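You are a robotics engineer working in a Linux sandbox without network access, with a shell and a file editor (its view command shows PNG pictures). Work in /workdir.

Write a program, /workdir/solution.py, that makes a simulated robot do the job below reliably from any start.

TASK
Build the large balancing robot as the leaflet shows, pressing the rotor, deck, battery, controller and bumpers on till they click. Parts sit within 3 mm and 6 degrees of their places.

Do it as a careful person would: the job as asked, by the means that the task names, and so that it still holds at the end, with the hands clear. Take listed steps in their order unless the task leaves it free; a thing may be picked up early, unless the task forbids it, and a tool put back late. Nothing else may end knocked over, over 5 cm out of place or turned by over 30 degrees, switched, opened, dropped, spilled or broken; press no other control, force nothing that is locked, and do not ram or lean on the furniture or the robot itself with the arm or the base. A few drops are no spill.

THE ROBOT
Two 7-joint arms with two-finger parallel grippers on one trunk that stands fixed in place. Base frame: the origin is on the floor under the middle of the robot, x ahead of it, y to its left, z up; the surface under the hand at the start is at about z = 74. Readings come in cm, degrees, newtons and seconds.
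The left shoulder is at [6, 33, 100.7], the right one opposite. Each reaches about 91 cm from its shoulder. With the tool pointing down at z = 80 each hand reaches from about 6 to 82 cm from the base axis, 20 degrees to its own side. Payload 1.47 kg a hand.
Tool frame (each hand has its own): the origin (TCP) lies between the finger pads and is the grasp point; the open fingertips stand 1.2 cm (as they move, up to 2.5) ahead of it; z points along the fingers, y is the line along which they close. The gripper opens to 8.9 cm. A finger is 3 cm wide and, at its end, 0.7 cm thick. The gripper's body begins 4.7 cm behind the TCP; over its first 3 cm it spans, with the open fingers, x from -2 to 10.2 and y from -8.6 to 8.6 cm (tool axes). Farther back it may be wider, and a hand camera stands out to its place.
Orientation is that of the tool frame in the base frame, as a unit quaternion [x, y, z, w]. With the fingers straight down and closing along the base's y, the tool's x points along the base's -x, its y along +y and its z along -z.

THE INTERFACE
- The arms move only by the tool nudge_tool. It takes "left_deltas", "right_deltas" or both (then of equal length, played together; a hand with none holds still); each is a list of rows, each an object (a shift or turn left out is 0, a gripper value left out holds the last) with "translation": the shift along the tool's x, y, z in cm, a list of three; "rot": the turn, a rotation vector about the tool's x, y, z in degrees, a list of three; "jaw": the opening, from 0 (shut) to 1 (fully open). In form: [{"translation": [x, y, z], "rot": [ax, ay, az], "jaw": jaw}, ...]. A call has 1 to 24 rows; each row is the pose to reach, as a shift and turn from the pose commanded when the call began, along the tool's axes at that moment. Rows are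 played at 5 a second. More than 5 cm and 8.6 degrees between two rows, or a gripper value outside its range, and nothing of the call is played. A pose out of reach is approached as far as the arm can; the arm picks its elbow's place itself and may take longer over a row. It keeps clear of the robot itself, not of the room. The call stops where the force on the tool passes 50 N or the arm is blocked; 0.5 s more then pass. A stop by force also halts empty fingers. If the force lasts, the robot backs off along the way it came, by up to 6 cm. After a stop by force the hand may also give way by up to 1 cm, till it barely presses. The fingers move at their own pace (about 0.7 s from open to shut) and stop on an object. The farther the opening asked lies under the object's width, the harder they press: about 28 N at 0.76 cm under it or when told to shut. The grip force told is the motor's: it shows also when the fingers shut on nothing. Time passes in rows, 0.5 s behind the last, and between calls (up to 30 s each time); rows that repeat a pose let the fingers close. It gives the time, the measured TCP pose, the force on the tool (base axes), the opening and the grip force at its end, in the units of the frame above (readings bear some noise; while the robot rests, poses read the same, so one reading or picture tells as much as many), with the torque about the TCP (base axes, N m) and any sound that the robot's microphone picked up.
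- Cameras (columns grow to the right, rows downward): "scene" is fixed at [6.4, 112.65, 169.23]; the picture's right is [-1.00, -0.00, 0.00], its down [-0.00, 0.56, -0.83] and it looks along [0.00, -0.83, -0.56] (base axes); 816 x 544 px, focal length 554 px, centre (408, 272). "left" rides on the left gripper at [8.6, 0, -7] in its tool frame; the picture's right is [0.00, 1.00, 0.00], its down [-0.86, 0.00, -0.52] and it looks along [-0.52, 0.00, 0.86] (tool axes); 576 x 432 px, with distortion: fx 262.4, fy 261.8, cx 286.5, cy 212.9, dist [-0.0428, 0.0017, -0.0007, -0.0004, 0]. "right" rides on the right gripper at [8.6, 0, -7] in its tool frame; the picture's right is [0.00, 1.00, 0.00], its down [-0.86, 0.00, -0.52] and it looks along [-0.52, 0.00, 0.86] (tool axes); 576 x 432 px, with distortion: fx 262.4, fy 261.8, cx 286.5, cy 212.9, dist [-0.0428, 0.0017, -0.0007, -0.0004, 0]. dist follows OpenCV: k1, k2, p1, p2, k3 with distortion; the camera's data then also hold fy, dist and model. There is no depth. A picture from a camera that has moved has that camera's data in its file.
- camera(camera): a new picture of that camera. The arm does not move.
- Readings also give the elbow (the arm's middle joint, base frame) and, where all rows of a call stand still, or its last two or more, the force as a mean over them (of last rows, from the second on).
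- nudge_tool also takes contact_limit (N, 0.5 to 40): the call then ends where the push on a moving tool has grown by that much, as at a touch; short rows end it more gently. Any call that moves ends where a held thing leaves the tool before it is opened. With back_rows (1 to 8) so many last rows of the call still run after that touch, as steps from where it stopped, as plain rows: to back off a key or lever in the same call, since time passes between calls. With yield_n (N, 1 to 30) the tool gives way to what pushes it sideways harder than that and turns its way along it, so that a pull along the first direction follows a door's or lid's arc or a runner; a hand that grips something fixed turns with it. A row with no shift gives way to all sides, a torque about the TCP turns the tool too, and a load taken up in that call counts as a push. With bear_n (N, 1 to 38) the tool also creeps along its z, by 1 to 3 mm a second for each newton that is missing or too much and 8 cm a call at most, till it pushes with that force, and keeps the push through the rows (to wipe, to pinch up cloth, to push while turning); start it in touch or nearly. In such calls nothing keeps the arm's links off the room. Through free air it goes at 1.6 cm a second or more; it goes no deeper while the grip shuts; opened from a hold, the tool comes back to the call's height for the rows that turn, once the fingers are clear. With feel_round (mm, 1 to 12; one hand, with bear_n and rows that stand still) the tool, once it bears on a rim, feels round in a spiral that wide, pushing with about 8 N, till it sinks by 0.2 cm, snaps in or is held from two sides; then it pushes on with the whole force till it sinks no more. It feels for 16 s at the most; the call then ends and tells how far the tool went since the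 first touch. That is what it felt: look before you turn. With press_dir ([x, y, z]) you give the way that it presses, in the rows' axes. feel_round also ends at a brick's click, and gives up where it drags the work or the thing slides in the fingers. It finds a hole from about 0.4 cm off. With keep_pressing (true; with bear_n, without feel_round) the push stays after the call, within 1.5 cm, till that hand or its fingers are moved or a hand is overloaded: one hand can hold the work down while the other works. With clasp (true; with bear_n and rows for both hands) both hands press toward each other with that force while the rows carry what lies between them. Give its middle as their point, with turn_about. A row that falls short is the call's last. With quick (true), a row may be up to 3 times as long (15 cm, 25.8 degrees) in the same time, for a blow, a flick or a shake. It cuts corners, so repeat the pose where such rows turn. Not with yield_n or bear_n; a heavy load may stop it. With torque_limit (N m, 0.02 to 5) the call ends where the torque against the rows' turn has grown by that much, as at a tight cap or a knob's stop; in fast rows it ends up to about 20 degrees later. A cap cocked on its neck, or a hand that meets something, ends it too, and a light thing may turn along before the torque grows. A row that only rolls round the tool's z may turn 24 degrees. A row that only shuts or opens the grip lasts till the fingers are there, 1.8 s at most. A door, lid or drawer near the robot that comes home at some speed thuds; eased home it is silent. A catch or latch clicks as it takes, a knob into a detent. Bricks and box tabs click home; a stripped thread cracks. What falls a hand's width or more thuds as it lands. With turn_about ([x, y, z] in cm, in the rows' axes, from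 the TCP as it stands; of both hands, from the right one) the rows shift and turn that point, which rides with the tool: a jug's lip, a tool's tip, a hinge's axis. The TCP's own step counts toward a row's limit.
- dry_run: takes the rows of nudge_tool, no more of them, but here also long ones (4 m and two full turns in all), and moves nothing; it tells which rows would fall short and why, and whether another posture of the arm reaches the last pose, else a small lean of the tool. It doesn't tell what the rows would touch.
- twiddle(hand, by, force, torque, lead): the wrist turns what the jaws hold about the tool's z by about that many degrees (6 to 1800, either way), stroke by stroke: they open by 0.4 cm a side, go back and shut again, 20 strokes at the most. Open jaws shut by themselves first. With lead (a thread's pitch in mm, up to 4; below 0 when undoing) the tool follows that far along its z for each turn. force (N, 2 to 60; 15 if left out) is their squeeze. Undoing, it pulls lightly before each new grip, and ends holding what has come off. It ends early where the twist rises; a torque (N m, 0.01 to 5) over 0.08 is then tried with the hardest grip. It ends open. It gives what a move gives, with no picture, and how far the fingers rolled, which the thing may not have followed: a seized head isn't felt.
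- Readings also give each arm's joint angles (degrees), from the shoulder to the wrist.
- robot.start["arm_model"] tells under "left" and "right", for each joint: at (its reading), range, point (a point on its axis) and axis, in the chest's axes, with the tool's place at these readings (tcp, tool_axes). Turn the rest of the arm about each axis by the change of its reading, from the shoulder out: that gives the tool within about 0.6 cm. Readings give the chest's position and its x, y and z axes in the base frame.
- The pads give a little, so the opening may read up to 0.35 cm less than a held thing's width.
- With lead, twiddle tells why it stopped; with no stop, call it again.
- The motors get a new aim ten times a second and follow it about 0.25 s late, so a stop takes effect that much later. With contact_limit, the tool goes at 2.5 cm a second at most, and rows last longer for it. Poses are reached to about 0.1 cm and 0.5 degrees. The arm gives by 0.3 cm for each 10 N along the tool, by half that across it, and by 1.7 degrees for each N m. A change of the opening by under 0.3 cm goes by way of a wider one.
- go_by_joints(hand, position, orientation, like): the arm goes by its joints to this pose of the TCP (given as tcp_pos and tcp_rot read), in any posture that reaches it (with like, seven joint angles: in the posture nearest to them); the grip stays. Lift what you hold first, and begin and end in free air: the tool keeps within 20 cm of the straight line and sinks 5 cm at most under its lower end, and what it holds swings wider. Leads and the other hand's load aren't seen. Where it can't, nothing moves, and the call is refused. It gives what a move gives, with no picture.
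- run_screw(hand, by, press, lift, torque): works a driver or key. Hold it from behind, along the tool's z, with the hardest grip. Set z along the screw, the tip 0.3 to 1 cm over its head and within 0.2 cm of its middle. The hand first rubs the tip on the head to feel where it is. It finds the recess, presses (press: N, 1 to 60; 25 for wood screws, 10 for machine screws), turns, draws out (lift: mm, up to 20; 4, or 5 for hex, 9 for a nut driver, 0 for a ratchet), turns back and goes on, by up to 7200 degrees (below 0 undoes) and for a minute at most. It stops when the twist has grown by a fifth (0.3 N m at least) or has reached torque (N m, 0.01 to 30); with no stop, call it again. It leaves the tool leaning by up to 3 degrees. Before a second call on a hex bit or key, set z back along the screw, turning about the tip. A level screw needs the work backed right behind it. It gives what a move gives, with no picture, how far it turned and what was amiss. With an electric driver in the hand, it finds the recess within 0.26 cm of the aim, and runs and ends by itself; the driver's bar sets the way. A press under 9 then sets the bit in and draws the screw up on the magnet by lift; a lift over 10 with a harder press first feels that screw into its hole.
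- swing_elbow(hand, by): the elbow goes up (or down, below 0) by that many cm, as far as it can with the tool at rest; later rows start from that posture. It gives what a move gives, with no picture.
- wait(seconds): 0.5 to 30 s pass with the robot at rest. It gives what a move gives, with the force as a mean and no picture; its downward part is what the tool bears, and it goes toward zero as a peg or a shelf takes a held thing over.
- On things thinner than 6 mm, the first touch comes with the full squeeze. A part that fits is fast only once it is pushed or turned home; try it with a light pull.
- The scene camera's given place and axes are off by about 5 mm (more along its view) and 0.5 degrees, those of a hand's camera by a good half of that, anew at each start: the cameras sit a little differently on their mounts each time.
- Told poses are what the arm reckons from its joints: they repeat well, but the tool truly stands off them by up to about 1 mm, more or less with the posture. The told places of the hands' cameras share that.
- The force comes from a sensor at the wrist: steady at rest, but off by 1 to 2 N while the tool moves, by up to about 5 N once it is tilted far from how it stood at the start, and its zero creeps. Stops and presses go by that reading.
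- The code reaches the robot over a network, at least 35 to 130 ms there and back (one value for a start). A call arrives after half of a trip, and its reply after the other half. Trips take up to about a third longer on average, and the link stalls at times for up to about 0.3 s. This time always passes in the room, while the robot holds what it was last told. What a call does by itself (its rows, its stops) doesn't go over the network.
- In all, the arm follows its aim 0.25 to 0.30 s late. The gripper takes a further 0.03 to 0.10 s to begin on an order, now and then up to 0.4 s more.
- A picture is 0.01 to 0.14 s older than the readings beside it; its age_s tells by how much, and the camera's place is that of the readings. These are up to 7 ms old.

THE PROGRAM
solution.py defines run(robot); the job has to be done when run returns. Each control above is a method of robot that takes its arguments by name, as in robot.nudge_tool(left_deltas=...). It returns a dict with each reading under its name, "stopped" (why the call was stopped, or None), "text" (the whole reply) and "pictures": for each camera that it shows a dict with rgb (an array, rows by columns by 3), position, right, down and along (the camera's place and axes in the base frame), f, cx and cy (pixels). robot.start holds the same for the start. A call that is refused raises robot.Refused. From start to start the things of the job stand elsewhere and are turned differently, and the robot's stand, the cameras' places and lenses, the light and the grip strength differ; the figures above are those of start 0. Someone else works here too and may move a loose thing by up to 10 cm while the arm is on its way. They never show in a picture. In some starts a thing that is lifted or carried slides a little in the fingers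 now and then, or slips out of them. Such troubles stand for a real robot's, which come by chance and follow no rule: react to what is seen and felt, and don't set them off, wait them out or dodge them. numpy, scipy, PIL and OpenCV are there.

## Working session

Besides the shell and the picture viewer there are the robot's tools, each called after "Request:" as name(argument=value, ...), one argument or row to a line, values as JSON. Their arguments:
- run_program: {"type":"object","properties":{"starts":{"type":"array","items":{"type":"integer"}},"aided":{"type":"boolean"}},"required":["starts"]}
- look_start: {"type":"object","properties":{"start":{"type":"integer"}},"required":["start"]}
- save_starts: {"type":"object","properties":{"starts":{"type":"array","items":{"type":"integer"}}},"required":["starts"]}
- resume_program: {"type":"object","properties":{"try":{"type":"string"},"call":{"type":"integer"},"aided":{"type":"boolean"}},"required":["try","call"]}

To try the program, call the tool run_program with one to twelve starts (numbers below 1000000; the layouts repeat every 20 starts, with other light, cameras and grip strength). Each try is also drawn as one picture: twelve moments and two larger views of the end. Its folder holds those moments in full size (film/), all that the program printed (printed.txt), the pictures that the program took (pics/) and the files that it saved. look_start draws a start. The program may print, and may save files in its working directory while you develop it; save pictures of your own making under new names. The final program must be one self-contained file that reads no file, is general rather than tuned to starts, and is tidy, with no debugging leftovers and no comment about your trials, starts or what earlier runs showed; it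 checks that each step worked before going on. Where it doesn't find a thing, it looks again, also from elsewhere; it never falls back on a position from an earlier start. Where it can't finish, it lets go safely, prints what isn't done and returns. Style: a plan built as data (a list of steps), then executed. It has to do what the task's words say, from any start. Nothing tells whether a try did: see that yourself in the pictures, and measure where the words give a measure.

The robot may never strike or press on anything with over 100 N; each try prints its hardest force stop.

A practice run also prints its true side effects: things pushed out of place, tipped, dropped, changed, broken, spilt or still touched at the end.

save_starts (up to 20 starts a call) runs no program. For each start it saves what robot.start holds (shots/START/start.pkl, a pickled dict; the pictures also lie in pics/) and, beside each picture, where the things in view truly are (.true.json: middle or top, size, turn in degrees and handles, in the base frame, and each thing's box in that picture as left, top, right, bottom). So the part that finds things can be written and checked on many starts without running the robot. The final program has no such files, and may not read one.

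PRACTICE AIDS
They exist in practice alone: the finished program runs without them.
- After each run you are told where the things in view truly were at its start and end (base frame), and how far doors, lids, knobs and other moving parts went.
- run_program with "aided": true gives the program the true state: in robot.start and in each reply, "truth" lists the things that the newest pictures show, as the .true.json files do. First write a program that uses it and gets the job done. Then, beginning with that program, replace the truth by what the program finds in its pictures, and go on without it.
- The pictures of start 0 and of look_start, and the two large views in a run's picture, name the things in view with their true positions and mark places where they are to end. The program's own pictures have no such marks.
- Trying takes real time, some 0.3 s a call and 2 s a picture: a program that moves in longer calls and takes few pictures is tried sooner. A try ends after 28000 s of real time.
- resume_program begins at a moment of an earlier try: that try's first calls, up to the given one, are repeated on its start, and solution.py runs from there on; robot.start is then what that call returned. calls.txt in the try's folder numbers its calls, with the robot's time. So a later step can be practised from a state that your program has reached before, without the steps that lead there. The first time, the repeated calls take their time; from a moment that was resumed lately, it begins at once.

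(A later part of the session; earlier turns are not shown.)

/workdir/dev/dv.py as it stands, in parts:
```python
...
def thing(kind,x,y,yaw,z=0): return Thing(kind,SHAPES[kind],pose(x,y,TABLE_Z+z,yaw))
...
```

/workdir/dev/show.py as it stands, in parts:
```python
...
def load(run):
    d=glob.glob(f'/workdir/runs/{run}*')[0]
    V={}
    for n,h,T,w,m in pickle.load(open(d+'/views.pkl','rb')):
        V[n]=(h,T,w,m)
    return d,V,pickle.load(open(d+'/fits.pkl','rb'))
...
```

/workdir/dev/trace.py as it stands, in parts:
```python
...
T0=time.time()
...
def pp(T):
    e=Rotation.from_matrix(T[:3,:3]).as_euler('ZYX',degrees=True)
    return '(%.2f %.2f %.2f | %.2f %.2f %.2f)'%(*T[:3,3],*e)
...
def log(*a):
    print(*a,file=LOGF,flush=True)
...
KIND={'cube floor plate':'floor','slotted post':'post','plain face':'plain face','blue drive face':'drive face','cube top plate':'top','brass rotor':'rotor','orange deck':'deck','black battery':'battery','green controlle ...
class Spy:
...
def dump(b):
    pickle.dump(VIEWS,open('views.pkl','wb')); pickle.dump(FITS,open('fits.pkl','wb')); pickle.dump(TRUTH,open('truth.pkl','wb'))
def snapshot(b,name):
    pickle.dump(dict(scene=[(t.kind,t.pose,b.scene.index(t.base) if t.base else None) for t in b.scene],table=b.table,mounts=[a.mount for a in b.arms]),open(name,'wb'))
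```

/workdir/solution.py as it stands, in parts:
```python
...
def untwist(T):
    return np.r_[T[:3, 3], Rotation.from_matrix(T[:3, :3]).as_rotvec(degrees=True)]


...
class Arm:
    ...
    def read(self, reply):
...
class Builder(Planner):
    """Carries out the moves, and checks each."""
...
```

```bash
cd /workdir; cat src/h_choose.py src/i_build.py src/z_main.py; cat dev/trace.py dev/x3.py dev/t7.py dev/show.py
```

```text
# ---------------------------------------------------------------- choosing hand and grip

PICK_OPENING, RELEASE_OPENING = 1.6, 0.8
LEANS = (0, -12, 12, -24, 24)
PILLARS = [Thing('shoulder', SHAPES['shoulder'], pose(x, y, TABLE_Z)) for x, y, _ in SHOULDERS.values()]


@dataclass(eq=False)
class Grip:
    arm: Arm
    tool: np.ndarray     # the tool's pose in the part's frame
    width: float


@dataclass
class Move:
    """A part, its grip, and where it is to go: onto the assembly, or else to a spot on the table."""
    thing: Thing
    grip: Grip
    seat: np.ndarray = None
    spot: np.ndarray = None
    via: np.ndarray = None     # if given, it is carried low over the table through this point


def grips(arms, kind, leans=(0,)):
    x, y, z = HANDLING[kind].spot
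    found = []
    for arm, (yaw, width), lean in itertools.product(arms, HANDLING[kind].widths.items(), leans):
        tips = tool_pose(x, y, z + 1.5 * abs(np.sin(np.radians(lean))), yaw, lean)
        found.append(Grip(arm, tips @ pose(z=-tip_reach(width)), width))
    return found


def awkwardness(grip, where, opening, obstacles):
    """How bad it is to work with this grip on a part at `where`; inf if it cannot be done."""
    arm, tool = grip.arm, where @ grip.tool
    above = at_height(tool, max(CLEAR_Z + grip.tool[2, 3], tool[2, 3] + 2))
    if not (arm.reaches(tool) and arm.reaches(above)):
        return np.inf
    hand = arm.hand(tool, grip.width + opening)
    room = min(gap(hand, other) for other in obstacles + PILLARS)
    if room < 0.15:
        return np.inf
    eye = apply(tool, CAMERA_MOUNT[:3, 3])
    sight = apply(where, [0, 0, 0.5]) - eye
    hidden = cast(obstacles, eye, unit(sight)[None])[0][0] < np.linalg.norm(sight) - 2
    across = max(0, np.sign(arm.shoulder[1]) * -arm.bearing(tool) - 50) / 5
    return (1 / room + hidden + across + (arm.roll(tool) / 150) ** 4 + max(0, arm.stretch(above) - 55) / 5
            + 10 * abs(tool[2, 0]))


def is_tall(thing):
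    return thing.outline()[:, 2].max() > TABLE_Z + 2.5


def ranked(options):
    """The options that can be done, each a tuple led by its cost, the easiest first."""
    return sorted((option for option in options if option[0] < np.inf), key=lambda option: option[0])


class Planner(Bench):
    """Works out the next move from how things stand."""

    def pickups(self, thing, choice):
        return ranked((awkwardness(grip, thing.pose, PICK_OPENING, self.without(thing)), grip) for grip in choice)

    def seatings(self, step, choice):
        """For each grip, the cost and the easiest of the seats at which the part looks the same."""
        @functools.cache
        def cost(arm, width, yaw):
            grip = next(grip for grip in choice if grip.arm is arm and grip.width == width)
            seat = self.floor.pose @ step.seat @ pose(yaw=yaw - tool_yaw(grip.tool))
            return awkwardness(grip, seat, RELEASE_OPENING, self.scene)

        turns = range(0, 360, HANDLING[step.kind].turns)
        options = {grip: ranked((cost(grip.arm, grip.width, round(tool_yaw(grip.tool) + turn) % 360),
                                 step.seat @ pose(yaw=turn)) for turn in turns) for grip in choice}
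        return {grip: seats[0] for grip, seats in options.items() if seats}

    def room(self, obstacles, berth=0.0):
        """Each cell's distance from the table's edge and from the obstacles, the tall ones widened."""
        free = self.table.copy()
        for other in obstacles:
            free &= ~covered(other.outline(), berth * is_tall(other))
        return cv2.distanceTransform(np.uint8(free), cv2.DIST_L2, 5) * CELL

    def free_spots(self, thing, wanted):
        """A few of the wanted cells of the table, those with the most room for the thing first."""
        room = np.where(wanted, self.room(self.without(thing), 3.0), 0)
        for _ in range(8):
            cell = np.unravel_index(room.argmax(), room.shape)
            if room[cell] > np.hypot(*thing.shape.corners[:, :2].T).max() + 0.5:
                yield GRID[cell]
            room[np.linalg.norm(GRID - GRID[cell], axis=-1) < 4] = 0

    def choose(self, step):
        """The move that seats a part for this step, or else puts one where that can be done."""
        parts = [thing for thing in self.scene if thing.kind == step.kind and thing.base is not self.floor]
        if HANDLING[step.kind].turns == ROUND:
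            for thing in parts:
                thing.pose = pose(*thing.pose[:3, 3], yaw_of(self.floor.pose))
        seatings = self.seatings(step, grips(self.arms, step.kind))
        direct = ranked((cost + seatings[grip][0], Move(thing, grip, seat=seatings[grip][1]))
                        for thing in parts for cost, grip in self.pickups(thing, seatings))
        if direct:
            return direct[0][1]
        return self.hand_over(parts, ranked((cost, grip) for grip, (cost, _) in seatings.items())[:4])

    def hand_over(self, parts, seatings):
        """A move to a spot from which the part can be taken with one of the grips that seat it."""
        between = np.all([np.abs(arm.distance(GRID) - 46) < 15 for arm in self.arms], 0)
        for thing in parts if not HANDLING[parts[0].kind].edge_on else []:
            others = self.without(thing)
            pickups = self.pickups(thing, grips(self.arms, thing.kind, LEANS))[:4]
            for xy in self.free_spots(thing, between):
                options = []
                for spot in (pose(*xy, TABLE_Z, yaw_of(thing.pose) + yaw) for yaw in range(0, 360, 30)):
                    onward = min([np.inf] + [cost + awkwardness(grip, spot, PICK_OPENING, others)
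                                             for cost, grip in seatings])
                    options += [(onward + cost + awkwardness(grip, spot, PICK_OPENING, others),
                                 Move(thing, grip, spot=spot)) for cost, grip in pickups]
                if ranked(options):
                    return ranked(options)[0][1]
        raise Unfinished(f'no hand can bring a {parts[0].kind} to its seat')

    def fetch_floor(self):
        """The move that brings the floor plate within reach of the racks' arm; None if it is."""
        rack = next(thing for thing in self.scene if thing.kind == 'face rack')
        arm = min(self.arms, key=lambda arm: arm.distance(rack.pose[:2, 3]))
        corners = [self.floor.pose @ pose(x, y) for x, y in CORNERS]
        if all(arm.stretch(tool_pose(*T[:2, 3], CLEAR_Z + POST_LENGTH + 0.3, 0)) <= ARM_SPAN for T in corners):
            return None
        others, start = self.without(self.floor), self.floor.pose[:2, 3]
        footprint = covered(self.floor.outline()[:, :2] - start + GRID[40, 40])[:81, :81]
        standing, passing = (cv2.erode(self.room(things), np.uint8(footprint))
                             for things in (others, filter(is_tall, others)))
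        cost = np.linalg.norm(GRID - start, axis=-1) / 10 + 2 / (standing + EPS) + np.maximum(
            self.other(arm).distance(GRID) - 58, 0) / 4
        cost[(np.abs(arm.distance(GRID) - 43) > 11) | (standing < 0.7)] = np.inf
        pickups = self.pickups(self.floor, grips(self.arms, 'floor'))
        for _, xy in ranked(zip(cost.ravel(), GRID.reshape(-1, 2)))[:2000:10]:
            spot = pose(*xy, TABLE_Z, yaw_of(self.floor.pose))
            for via in (start + xy) / 2, np.array([xy[0], start[1]]), np.array([start[0], xy[1]]):
                way = np.r_[np.linspace(start, via, 30), np.linspace(via, xy, 30)]
                if passing[tuple(cells_of(way).T)].min() > 0.5:
                    for _, grip in pickups:
                        if awkwardness(grip, spot, PICK_OPENING, others) < np.inf:
                            return Move(self.floor, grip, spot=spot, via=via)
        raise Unfinished('there is no room for the floor plate within reach')

    def watching_poses(self, watcher, holder, target):
        """Poses from which the free hand's camera sees the flat side of a face at `target`."""
        options = []
        for yaw, lean in itertools.product(range(0, 360, 10), (20, 32)):
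            T = tool_pose(0, 0, 0, yaw, lean)
            T = pose(*(target[:3, 3] - apply(T @ CAMERA_MOUNT, [0, 0, 32]))) @ T
            facing = abs(np.sin(np.radians(yaw - yaw_of(target))))
            if facing > 0.6 and watcher.reaches(T):
                hand = watcher.hand(T, FULL_WIDTH)
                if min(gap(hand, other) for other in [*self.scene, holder.hand()]) > 3.5:
                    options.append((watcher.stretch(T) / 20 - facing + (watcher.roll(T) / 150) ** 4, T))
        return [T for _, T in ranked(options)]


# ---------------------------------------------------------------- building

TRIES = 8
HOVER, LIFT = 0.5, 3.0
SEEN = 0.3
SNUG, SLID = (0.1, 0.05, 0.05, 0.3, 0.3, 1.0), (0.6, 0.05, 0.6, 0.3, 5.0, 1.0)
PECKS = [(0, 0), (0, 0), (0, 0.12), (0, -0.12), (0.12, 0), (-0.12, 0), (0, 0.22), (0, -0.22), (0.22, 0), (-0.22, 0)]


def leeway(thing, sigma):
    """How far a thing may be off; the turn of a round one cannot be seen."""
    return (*sigma[:5], 0.01) if HANDLING[thing.kind].turns == ROUND else sigma


class Builder(Planner):
    """Carries out the moves, and checks each."""

    def pick(self, thing, grip):
        arm, spot = grip.arm, HANDLING[thing.kind].spot
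        standing_out = thing.shape.corners[:, 2].max() - spot[2] if thing is not self.floor else 4
        arm.grip(grip.width + PICK_OPENING)
        self.travel(arm, thing.pose @ grip.tool)
        if not arm.lower((thing.pose @ grip.tool)[2, 3] + standing_out + 3, 2.0, 6):
            raise Setback(f'something is in the way of the {thing.kind}', thing)
        before = thing.pose
        share, (seen,) = best_fit([thing], turned(thing), [arm.look()], self.without(thing),
                                  leeway(thing, (1, 1, 0.03, 0.3, 0.3, 5)), (12, 6, 3, 2))
        if share < SEEN:
            raise Setback(f'the {thing.kind} is not where it was', thing)
        thing.pose = seen
        change = untwist(inv(before) @ seen)
        if np.linalg.norm(change[:2]) > 1 or abs(change[5]) > 10:
            raise Setback(f'the {thing.kind} lies otherwise than was thought')
        T = pose(*seen[:3, 3], yaw_of(seen)) @ grip.tool
        arm.go(at_height(T, arm.pose[2, 3] - 1), 1.0)
        if not arm.go(T, 1.0, 5) and arm.pose[2, 3] > T[2, 3] + 0.3:
            raise Setback(f'the fingers landed on something at the {thing.kind}', thing)
        arm.grip(0)
        if abs(arm.width - grip.width) > min(0.4, grip.width / 2):
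            arm.grip(grip.width + PICK_OPENING)
            raise Setback(f'the fingers missed the {thing.kind}', thing)
        hold = inv(arm.pose) @ seen
        arm.load, arm.held_width = thing, arm.width
        arm.hold = pose(y=-apply(hold, spot)[1]) @ hold
        arm.go(raised(arm.pose, LIFT), 0.6, 15)

    def release(self, arm, opening):
        thing, arm.load = arm.load, None
        arm.grip(arm.held_width + opening)
        arm.go(raised(arm.pose, thing.outline()[:, 2].max() + 4 - arm.pose[2, 3] + 2.5), 2.0)

    def measure_hold(self, arm, views):
        """The load's pose in the tool frame as the views show it, be it as gripped or slid since."""
        load, tool = arm.load, views[0].tool
        others = self.without(load)
        results = []
        for sigma, reaches in ((SNUG, (4, 2, 2)), (SLID, (16, 8, 4, 2, 2))):
            trial = replace(load, pose=tool @ arm.hold)
            share = fit([trial], views, others + [trial], leeway(load, sigma), reaches, tool)
            results.append((share, inv(tool) @ trial.pose))
        (snug_share, snug), (slid_share, slid) = results
        if slid_share > snug_share + 0.15 or len(views) > 1:
            return slid
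        return snug

    def set_down(self, arm, spot, via=None):
        """Puts the load down on a free spot of the table."""
        thing = arm.load
        T = spot @ inv(arm.hold)
        if via is None:
            self.travel(arm, T)
        else:
            for shift in via - spot[:2, 3], (0, 0):
                arm.go(pose(*shift, LIFT) @ T, 1.0, 8)
        T = spot @ inv(self.measure_hold(arm, [arm.look()]))
        arm.go(raised(T, 1.0), 2.0, 8)
        arm.lower(T[2, 3] - 1.0, 0.1, 5)
        self.release(arm, PICK_OPENING)
        thing.base = None
        level([thing])

    def call_watcher(self, arm):
        """Brings the free hand to where it sees the held face from the side."""
        watcher = self.other(arm)
        for T in self.watching_poses(watcher, arm, arm.load.pose)[:4]:
            try:
                watcher.grip(FULL_WIDTH)
                watcher.swing(T)
                return watcher
            except Setback:
                continue
        return None

    def sight(self, arm, seat, watcher=None):
        """Measures load and assembly; gives the tool's pose that seats the load, and the load's foot."""
        assembly, load = self.group(self.floor), arm.load
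        views = [arm.look()]
        load.pose = views[0].tool @ arm.hold
        level(assembly)
        if fit(assembly, views, self.scene, (0.7, 0.7, 0.1, 0.1, 0.1, 3)) < SEEN:
            raise Setback('the assembly is not where it was', self.floor)
        if watcher:
            view = watcher.look()
            view.others = [arm.hand()]
            seen = [replace(thing) for thing in assembly]
            fit(seen, [view], self.without(*assembly) + seen, (0.2, 0.2, 0.2, 0.15, 0.15, 0.15), (4, 2, 2))
            view.pose = self.floor.pose @ inv(seen[0].pose) @ view.pose
            views.append(view)
        hold = self.measure_hold(arm, views)
        return self.floor.pose @ seat @ inv(hold) @ inv(views[0].tool) @ arm.pose, hold[:3, 3]

    def slide_home(self, arm, home, entry):
        """Lowers a part that lies loosely in its seat; True if it went all the way."""
        return (arm.lower(home + entry - 1.0, 0.1, 4) and arm.lower(min(home + 0.6, arm.pose[2, 3]), 0.5, 7)
                and not arm.lower(home - 0.6, 0.1, 4) and abs(arm.pose[2, 3] - home) < 0.35)

    def press_home(self, arm, home, entry):
        """Presses a part on, harder each time; True if it clicked."""
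        clicks = arm.clicks
        arm.lower(home - 0.5, 0.1, 4)
        if arm.clicks == clicks and arm.pose[2, 3] > home + entry - 0.3:
            arm.play([arm.pose] * 3, bear_n=8, feel_round=3)
        if arm.pose[2, 3] > home + entry - 0.15:
            return False
        for force in (12, 18, 26, 36):
            arm.lower(arm.pose[2, 3] - 2.0, 0.1, force)
            if arm.clicks > clicks:
                return True
        return False

    def insert(self, arm, seat):
        """Takes the load to its seat; where it does not go in, measures anew and tries beside."""
        thing, handling = arm.load, HANDLING[arm.load.kind]
        lift = handling.entry + HOVER
        self.travel(arm, raised(self.floor.pose @ seat @ inv(arm.hold), lift))
        T, foot = self.sight(arm, seat)
        arm.go(at_height(T, arm.pose[2, 3]), 1.0)
        if not arm.go(raised(T, lift), 2.0, 6):
            raise Setback(f'something is in the way of the {thing.kind}', self.floor)
        watcher = self.call_watcher(arm) if handling.edge_on else None
        push = self.press_home if handling.clicks else self.slide_home
        for peck in PECKS:
            T, foot = self.sight(arm, seat @ pose(*peck), watcher)
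            arm.settle(raised(T, lift), foot)
            if push(arm, T[2, 3], handling.entry):
                self.release(arm, RELEASE_OPENING)
                thing.base, thing.pose = self.floor, self.floor.pose @ seat
                return
            arm.lower(T[2, 3] + lift, 0.5, 15)
        raise Unfinished(f'the {thing.kind} does not go into its seat')

    def check(self, arm, thing):
        """Looks whether a part that was just let go sits in its seat."""
        view, assembly = arm.look(), self.group(self.floor)
        level(assembly)
        fit(assembly, [view], self.scene, (0.5, 0.5, 0.1, 0.1, 0.1, 2))
        trial = replace(thing)
        share = fit([trial], [view], self.without(thing) + [trial], leeway(thing, (0.1, 0.1, 0.2, 1, 1, 2)), (4, 2, 2))
        level(assembly)
        return share

    def carry_out(self, move):
        arm = move.grip.arm
        if not arm.load:
            self.pick(move.thing, move.grip)
        if move.seat is None:
            self.set_down(arm, move.spot, move.via)
        else:
            self.insert(arm, move.seat)
            self.check(arm, move.thing)

    def build(self, step):
        """Does one step of the plan, looking and choosing anew after each setback."""
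        move = None
        for _ in range(TRIES):
            if not (move and move.grip.arm.load):
                move = (step is PLAN[0] and self.fetch_floor()) or self.choose(step)
            try:
                self.carry_out(move)
                if move.seat is not None:
                    return
            except Setback as setback:
                print(f'Setback: {setback}.')
                if setback.thing:
                    self.find_again(setback.thing)
        raise Unfinished(f'the {step.kind} could not be fitted')

    def let_go(self):
        """Puts down whatever a hand still holds, and takes both hands out of the way."""
        for arm in self.arms:
            if arm.load:
                near = np.abs(arm.distance(GRID) - 45) < 15
                for xy in itertools.islice(self.free_spots(arm.load, near), 1):
                    self.set_down(arm, pose(*xy, TABLE_Z, yaw_of(arm.load.pose)))
        for arm in self.arms:
            self.park(arm)


def run(robot):
    builder = Builder(robot)
    steps = list(PLAN)
    try:
        builder.survey()
        while steps:
            builder.build(steps[0])
            steps.pop(0)
        print('The balancing robot is built.')
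    except (Unfinished, Setback, robot.Refused) as trouble:
        print(f'Stopped: {trouble}. Not fitted: {", ".join(step.kind for step in steps)}.')
    builder.let_go()


# ================= dev tracing
import time, pickle
T0=time.time()
np.set_printoptions(precision=2,suppress=True,linewidth=200)
def pp(T):
    e=Rotation.from_matrix(T[:3,:3]).as_euler('ZYX',degrees=True)
    return '(%.2f %.2f %.2f | %.2f %.2f %.2f)'%(*T[:3,3],*e)
LOGF=open('trace.txt','w')
def log(*a):
    print(*a,file=LOGF,flush=True)
def extra(reply):
    return ['CONTACT '+l[11:17] if 'as much as was asked' in l else l[:200] for l in reply['text'].split('\n') if l and not l.startswith(('left_','right_','chest','time_s','left joints','right joints'))]
VIEWS=[]; NCALL=[0]; TRUTH=[]; LAST=[None]
KIND={'cube floor plate':'floor','slotted post':'post','plain face':'plain face','blue drive face':'drive face','cube top plate':'top','brass rotor':'rotor','orange deck':'deck','black battery':'battery','green controller':'controller','round bumper':'bumper'}
class Spy:
    def __init__(s,rb): s.rb=rb; s.start=rb.start; s.Refused=rb.Refused
    def __getattr__(s,k): return getattr(s.rb,k)
    def call(s,name,k):
        try: r=getattr(s.rb,name)(**k)
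        except s.rb.Refused as e:
            NCALL[0]+=1; log('  #%d REFUSED'%NCALL[0],name,str(k)[:200],e); raise
        NCALL[0]+=1; LAST[0]=r
        if r.get('truth'): TRUTH.append((NCALL[0],r['truth']))
        return r
    def camera(s,**k):
        r=s.call('camera',k); x=[l for l in r['text'].split('\n') if 'heard' in l]; log('  #%d %s look'%(NCALL[0],k['camera'][0]),*x); return r
    def go_by_joints(s,**k):
        r=s.call('go_by_joints',k); h=k['hand']
        log('  #%d %s t=%.0f joints ->'%(NCALL[0],h[0],r['time_s']),r[h+'_tcp_pos'],np.round(r[h+'_joint angles']).astype(int),'Fz',r[h+'_ft_force'][2],'w',r[h+'_width'],*extra(r)); return r
    def nudge_tool(s,**k):
        r=s.call('nudge_tool',k); h='left' if 'left_deltas' in k else 'right'; rows=k.pop(h+'_deltas')
        log('  #%d %s t=%.0f n=%d %s%s%s ->'%(NCALL[0],h[0],r['time_s'],len(rows),np.array(rows[-1]['translation']),' jaw %.1f'%(rows[-1]['jaw']*8.88) if 'jaw' in rows[-1] else '',' '+str(k).replace('contact_limit','lim') if k else ''),r[h+'_tcp_pos'],'F',r[h+'_ft_force'],'w',r[h+'_width'],*extra(r)); return r
_look=Arm.look
def look(self):
    v=_look(self); v.n=NCALL[0]
    VIEWS.append((NCALL[0],self.name,self.pose.copy(),self.width,self.mount.copy()))
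    return v
Arm.look=look
FITS=[]
_fit=fit
def fit(things,views,scene,sigma,reaches=(8,4,2,2),frame=None):
    before=things[0].pose.copy()
    s=_fit(things,views,scene,sigma,reaches,frame)
    if len(views)<=2:
        log('     fit %s x%d v%d share %.2f %s moved %s'%(things[0].kind,len(things),len(views),s,pp(things[0].pose),untwist(inv(before)@things[0].pose)))
        FITS.append(([v.n for v in views],[(t.kind,t.pose.copy()) for t in things],[(t.kind,t.pose.copy()) for t in scene if t not in things and t.kind!='hand'],s))
    return s
_best=best_fit
def best_fit(things,changes,views,*a):
    s,P=_best(things,changes,views,*a)
    if len(views)>2: log('  found',things[0].kind,'share %.2f'%s,pp(P[0]),'scores',np.array([c[0] for c in changes]))
    return s,P
def dump(b):
    pickle.dump(VIEWS,open('views.pkl','wb')); pickle.dump(FITS,open('fits.pkl','wb')); pickle.dump(TRUTH,open('truth.pkl','wb'))
def snapshot(b,name):
    pickle.dump(dict(scene=[(t.kind,t.pose,b.scene.index(t.base) if t.base else None) for t in b.scene],table=b.table,mounts=[a.mount for a in b.arms]),open(name,'wb'))
def run(robot):
    b=Bench(Spy(robot))
    try:
        b.survey()
        for a in b.arms: log('mount',a.name,untwist(a.mount))
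        snapshot(b,'scene.pkl'); log('real %.0f'%(time.time()-T0))
        a=b.arms[0]; b.park(b.arms[1])
        roll={0:0,1:90,2:-90,3:150}[int(b.floor.pose[0,3])%4]
        for x in (27,24,21):
            for roll in (0,90,150,-90,-150):
                try: a.swing(a.rolled(x,-33,94,roll))
                except Exception as e: continue
                r=robot.dry_run(right_deltas=[{'translation':[0,0,z]} for z in (6,12,17.5)])
                log('DRY',x,roll,r['text'][:300].replace('\n',' | '))
    finally: dump(b)
# offline planner test on the layouts
from data import *
class R: pass
def bench(s):
    r=R(); r.start=pickle.load(open(f'/workdir/shots/{s}/start.pkl','rb')); b=Builder(r)
    f=sorted(glob.glob(f'/workdir/runs/*_start{s}/scene.pkl'))
    if f:
        d=pickle.load(open(f[-1],'rb')); b.scene=[Thing(k,SHAPES[k],T) for k,T,_ in d['scene']]; b.table=d['table']
        for t,(_,_,i) in zip(b.scene,d['scene']): t.base=None if i is None else b.scene[i]
    else:
        b.scene=truth_things(s); x0=min(t.pose[0,3] for t in b.scene)-4
        b.table=(GRID[...,0]>x0)&(np.abs(GRID[...,1]-5)<58)
    b.floor=[t for t in b.scene if t.kind=='floor'][0]
    return b
if __name__=='__main__':
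  for s in map(int,sys.argv[1:]):
    b=bench(s); out=[]; t0=time.time()
    try:
        m=b.fetch_floor()
        if m: out.append('FLOOR %s %s->%s'%(m.grip.arm.name[0],b.floor.pose[:2,3].round(),(m.via.round(),m.spot[:2,3].round()))); b.floor.pose=m.spot
        for step in PLAN:
            if not [t for t in b.scene if t.kind==step.kind and t.base is not b.floor]: continue
            for k in range(3):
                m=b.choose(step); g=m.grip
                if m.seat is None:
                    out.append('RELAY[%s %s lean%.0f %s->%s]'%(step.kind[:3],g.arm.name[0],np.degrees(np.arcsin(abs(g.tool[2,0]))),m.thing.pose[:2,3].round(),m.spot[:2,3].round())); m.thing.pose=m.spot; continue
                c=awkwardness(g,m.thing.pose,PICK_OPENING,b.without(m.thing))+awkwardness(g,b.floor.pose@m.seat,RELEASE_OPENING,b.without(m.thing))
                txt='%s:%s%.0f'%(step.kind[:2],g.arm.name[0],c)
                if HANDLING[step.kind].edge_on:
                    tg=raised(b.floor.pose@m.seat,12.6); g.arm.pose=tg@g.tool; g.arm.width=.3; txt+='w%d'%len(b.watching_poses(b.other(g.arm),g.arm,tg))
                out.append(txt); m.thing.pose=b.floor.pose@m.seat; m.thing.base=b.floor; break
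    except Unfinished as e: out.append('FAIL '+str(e))
    print(s,'%.0fs'%(time.time()-t0),' '.join(out),flush=True)
# usage: show.py run cols size N[:kind] ...   overlays of the logged fits on picture N
from dv import *
def load(run):
    d=glob.glob(f'/workdir/runs/{run}*')[0]
    V={}
    for n,h,T,w,m in pickle.load(open(d+'/views.pkl','rb')):
        V[n]=(h,T,w,m)
    return d,V,pickle.load(open(d+'/fits.pkl','rb'))
def view_of(d,V,n,mount=None):
    h,T,w,m=V[n]; f=sorted(glob.glob(f'{d}/pics/*_{h}.png')); idx=[k for k in sorted(V) if V[k][0]==h].index(n)
    return View(pic(f[idx+1][:-4]),T[:3,3],m if mount is None else mount,hand_mask(round(w,1)))
mk=lambda L:[Thing(k,SHAPES[k],T) for k,T in L]
if __name__=='__main__':
    d,V,F=load(sys.argv[1]); cols,size=int(sys.argv[2]),int(sys.argv[3]); ims=[]
    for a in sys.argv[4:]:
        n,_,kind=a.partition(':'); n=int(n); v=view_of(d,V,n)
        fs=[f for f in F if n in f[0] and (not kind or f[1][0][0].startswith(kind.rstrip('+')))]
        if not fs: ims.append(cv2.resize(np.clip(v.image*1.2,0,255).astype(np.uint8)[::-1,::-1],None,fx=size/576,fy=size/576)); continue
        _,th,sc,s=fs[-1]; th,sc=mk(th),mk(sc)
        im=np.ascontiguousarray(overlay(v,th,th+sc,size=size,wire=kind.endswith('+')))
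        cv2.putText(im,'%d %s %.2f'%(n,th[0].kind,s),(3,12),0,0.45,(255,255,255)); ims.append(im)
    sheet(ims,cols)
```

```bash
cd /workdir; cat > dev/x4.py <<'EOF'

def truth_near(kind, T):
    best=None
    for n,tr in TRUTH[::-1][:1]:
        for t in tr:
            if KIND.get(t.get('name'))==kind:
                best=(best or [])+[t]
    return best
_co=Builder.carry_out
def carry_out(self,m):
    g=m.grip
    log('== MOVE',m.thing.kind,g.arm.name,'from',pp(m.thing.pose),'grip',pp(g.tool),'w',g.width,'seat' if m.seat is not None else 'spot',pp(m.seat if m.seat is not None else m.spot),'real %.0f'%(time.time()-T0))
    try: _co(self,m)
    except Exception as e:
        log('!! ',type(e).__name__,e); raise
    finally:
        dump(self); snapshot(self,'scene_%04d.pkl'%NCALL[0])
Builder.carry_out=carry_out
_run=run
_init=Builder.__init__
B=[None]
def init(self,robot): _init(self,robot); B[0]=self
Builder.__init__=init
_sv=Builder.survey
def survey(self):
    _sv(self)
    for a in self.arms: log('mount',a.name,untwist(a.mount))
    snapshot(self,'scene.pkl'); log('real %.0f'%(time.time()-T0))
Builder.survey=survey
def run(robot):
    try: _run(Spy(robot))
    finally:
        dump(B[0]); log('END real %.0f'%(time.time()-T0), 'floor',pp(B[0].floor.pose) if B[0].floor else None)
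EOF
cat > mkdev.sh <<'EOF'
#!/bin/bash
cd /workdir; cat src/[a-z]_*.py dev/trace.py dev/${1:-x4}.py > solution.py; python -c "import ast;ast.parse(open('solution.py').read())"
EOF
chmod +x mkdev.sh; ./mkdev.sh; python - <<'EOF'
import pickle
t=pickle.load(open('/workdir/runs/013_start0/truth.pkl','rb')) if __import__('os').path.exists('/workdir/runs/013_start0/truth.pkl') else None
print(t[-1] if t else None)
EOF
ls runs; ls runs/013_start0 | head -20
```

```text
None
002_start1
003_start0
004_start0
005_start0
006_start0
007_start0
007_start1
007_start13
007_start16
007_start3
007_start6
007_start9
008_start0
009_start0
010_start0
011_start0
012_start0
013_start0
014_start12
014_start13
014_start3
014_start8
calls.txt
film
film.png
fits.pkl
pics
printed.txt
solution.py
trace.txt
views.pkl
```

Request:
run_program(
  starts=[0,8,5],
  aided=true,
)

```text
start 0: the program ran to its end; ended at 421 s after 211 calls; force stops 0; side effects: none; picture: runs/015_start0/film.png
truly, at the start (base frame, cm): cube floor plate middle [53.2, 5.8, 81.5], turned -97.0 degrees; slotted post middle [43.0, 18.3, 81.4], turned -90.0 degrees; slotted post middle [47.6, 18.3, 81.4], turned -90.0 degrees; slotted post middle [52.2, 18.3, 81.4], turned -90.0 degrees; slotted post middle [56.8, 18.3, 81.4], turned -90.0 degrees; plain face middle [39.2, 33.2, 81.2], turned -65.0 degrees; plain face middle [44.2, 35.6, 81.2], turned -65.0 degrees; blue drive face middle [48.6, 37.6, 81.2], turned -65.0 degrees; blue drive face middle [53.7, 39.9, 81.2], turned -65.0 degrees; cube top plate middle [51.8, -17.3, 74.9], turned -178.0 degrees; brass rotor middle [35.2, -8.0, 74.7], turned 114.0 degrees; orange deck middle [30.6, -22.0, 74.8], turned -85.0 degrees; black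 battery middle [52.5, -41.7, 77.2], turned -174.0 degrees; green controller middle [34.7, -30.5, 75.0], turned -156.0 degrees; round bumper middle [42.4, -29.0, 74.7], turned 125.0 degrees; round bumper middle [67.6, -30.2, 74.7], turned 163.0 degrees
truly, at the end (base frame, cm): cube floor plate middle [53.1, 5.7, 81.5], turned -97.0 degrees; slotted post middle [38.4, 7.0, 74.8], turned -152.0 degrees; slotted post middle [47.6, 18.2, 81.4], turned -90.0 degrees; slotted post middle [45.9, 0.0, 81.6], turned 173.0 degrees; slotted post middle [47.4, 12.9, 81.6], turned 173.0 degrees; plain face middle [39.2, 33.2, 81.2], turned -65.0 degrees; plain face middle [44.2, 35.6, 81.2], turned -65.0 degrees; blue drive face middle [48.6, 37.6, 81.2], turned -65.0 degrees; blue drive face middle [53.7, 39.9, 81.2], turned -65.0 degrees; cube top plate middle [51.8, -17.3, 74.9], turned -178.0 degrees; brass rotor middle [53.2, 5.7, 77.4], turned 31.0 degrees; orange deck middle [53.2, 5.7, 79.6], turned -96.0 degrees; black battery middle [55.1, 5.5, 82.5], turned -96.0 degrees; green controller middle [51.2, 6.0, 80.4], turned -97.0 degrees; round bumper middle [42.4, -29.0, 74.7], turned 125.0 degrees; round bumper middle [39.5, -16.7, 74.7], turned -67.0 degrees
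Setback: the post left the fingers.
Stopped: the post is not to be found again. Not fitted: post, post, drive face, drive face, plain face, plain face, top, bumper, bumper, bumper, bumper.

start 8: the program ran to its end; ended at 269 s after 117 calls; force stops 0; side effects: none; picture: runs/015_start8/film.png
truly, at the start (base frame, cm): cube floor plate middle [58.5, 7.2, 81.5], turned 4.0 degrees; slotted post middle [50.4, 21.1, 81.4], turned -78.0 degrees; slotted post middle [54.9, 22.0, 81.4], turned -78.0 degrees; slotted post middle [59.4, 23.0, 81.4], turned -78.0 degrees; slotted post middle [63.9, 24.0, 81.4], turned -78.0 degrees; plain face middle [38.3, 38.7, 81.2], turned -90.0 degrees; plain face middle [43.9, 38.6, 81.2], turned -90.0 degrees; blue drive face middle [48.7, 38.6, 81.2], turned -90.0 degrees; blue drive face middle [54.3, 38.6, 81.2], turned -90.0 degrees; cube top plate middle [54.0, -17.1, 74.9], turned -93.0 degrees; brass rotor middle [36.6, -9.8, 74.7], turned -95.0 degrees; orange deck middle [36.4, -21.6, 74.8], turned -83.0 degrees; black battery middle [35.1, -31.4, 77.2], turned 44.0 degrees; green controller middle [35.5, 10.9, 75.0], turned -96.0 degrees; round bumper middle [45.9, 6.2, 74.7], turned 43.0 degrees; round bumper middle [58.8, -44.6, 74.7], turned 3.0 degrees
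truly, at the end (base frame, cm): cube floor plate middle [37.7, 22.5, 81.5], turned 5.0 degrees; slotted post middle [50.4, 21.1, 81.4], turned -78.0 degrees; slotted post middle [54.9, 22.0, 81.4], turned -78.0 degrees; slotted post middle [59.4, 23.0, 81.4], turned -78.0 degrees; slotted post middle [63.9, 24.0, 81.4], turned -78.0 degrees; plain face middle [38.3, 38.7, 81.2], turned -90.0 degrees; plain face middle [43.9, 38.6, 81.2], turned -90.0 degrees; blue drive face middle [48.7, 38.6, 81.2], turned -90.0 degrees; blue drive face middle [54.3, 38.6, 81.2], turned -90.0 degrees; cube top plate middle [54.0, -17.1, 74.9], turned -93.0 degrees; brass rotor middle [37.7, 22.5, 77.4], turned -93.0 degrees; orange deck middle [37.7, 22.6, 79.6], turned 4.0 degrees; black battery middle [37.6, 24.5, 82.5], turned 5.0 degrees; green controller middle [35.5, 10.9, 75.0], turned -96.0 degrees; round bumper middle [45.9, 6.2, 74.7], turned 43.0 degrees; round bumper middle [58.8, -44.6, 74.7], turned 3.0 degrees
Stopped: no hand can bring a controller to its seat. Not fitted: controller, post, post, post, post, drive face, drive face, plain face, plain face, top, bumper, bumper, bumper, bumper.

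start 5: the program ran to its end; ended at 1266 s after 567 calls; force stops 0; side effects: none; picture: runs/015_start5/film.png
truly, at the start (base frame, cm): cube floor plate middle [46.5, 6.4, 81.5], turned -78.0 degrees; slotted post middle [32.1, 22.3, 81.4], turned -94.0 degrees; slotted post middle [36.7, 22.0, 81.4], turned -94.0 degrees; slotted post middle [41.3, 21.7, 81.4], turned -94.0 degrees; slotted post middle [45.8, 21.4, 81.4], turned -94.0 degrees; plain face middle [40.3, 33.6, 81.2], turned -68.0 degrees; plain face middle [45.5, 35.7, 81.2], turned -68.0 degrees; blue drive face middle [50.0, 37.5, 81.2], turned -68.0 degrees; blue drive face middle [55.2, 39.6, 81.2], turned -68.0 degrees; cube top plate middle [46.4, -20.6, 74.9], turned 169.0 degrees; brass rotor middle [32.1, -8.4, 74.7], turned -83.0 degrees; orange deck middle [33.6, -43.0, 74.8], turned 110.0 degrees; black battery middle [32.2, 9.5, 77.2], turned 54.0 degrees; green controller middle [58.9, -25.3, 75.0], turned -21.0 degrees; round bumper middle [27.4, -25.0, 74.7], turned -128.0 degrees; round bumper middle [67.0, -39.0, 74.7], turned 175.0 degrees
truly, at the end (base frame, cm): cube floor plate middle [53.3, 19.2, 82.2], turned -70.0 degrees; slotted post middle [55.7, 30.9, 80.7], turned -155.0 degrees; slotted post middle [61.6, 15.3, 81.7], turned -155.0 degrees; slotted post middle [49.5, 10.8, 81.8], turned -161.0 degrees; slotted post middle [45.0, 23.0, 83.1], turned -161.0 degrees; plain face middle [40.3, 33.6, 81.2], turned -68.0 degrees; plain face middle [45.5, 35.7, 81.2], turned -68.0 degrees; blue drive face middle [27.3, 57.1, 78.8], turned -144.0 degrees; blue drive face middle [58.2, 21.2, 82.3], turned -69.0 degrees; cube top plate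 middle [46.4, -20.6, 74.9], turned 169.0 degrees; brass rotor middle [53.2, 19.5, 78.2], turned -45.0 degrees; orange deck middle [53.3, 19.4, 80.3], turned -70.0 degrees; black battery middle [55.3, 19.8, 83.2], turned 110.0 degrees; green controller middle [51.5, 18.6, 81.1], turned -70.0 degrees; round bumper middle [27.4, -25.0, 74.7], turned -128.0 degrees; round bumper middle [67.0, -39.0, 74.7], turned 175.0 degrees
Setback: something is in the way of the post.
Setback: the assembly is not where it was.
Setback: the assembly is not where it was.
Setback: the assembly is not where it was.
Setback: the assembly is not where it was.
Setback: the assembly is not where it was.
Setback: the assembly is not where it was.
Setback: the assembly is not where it was.
Setback: the assembly is not where it was.
Setback: the assembly is not where it was.
Setback: the assembly is not where it was.
Stopped: the drive face left the fingers. Not fitted: drive face, plain face, plain face, top, bumper, bumper, bumper, bumper.
```

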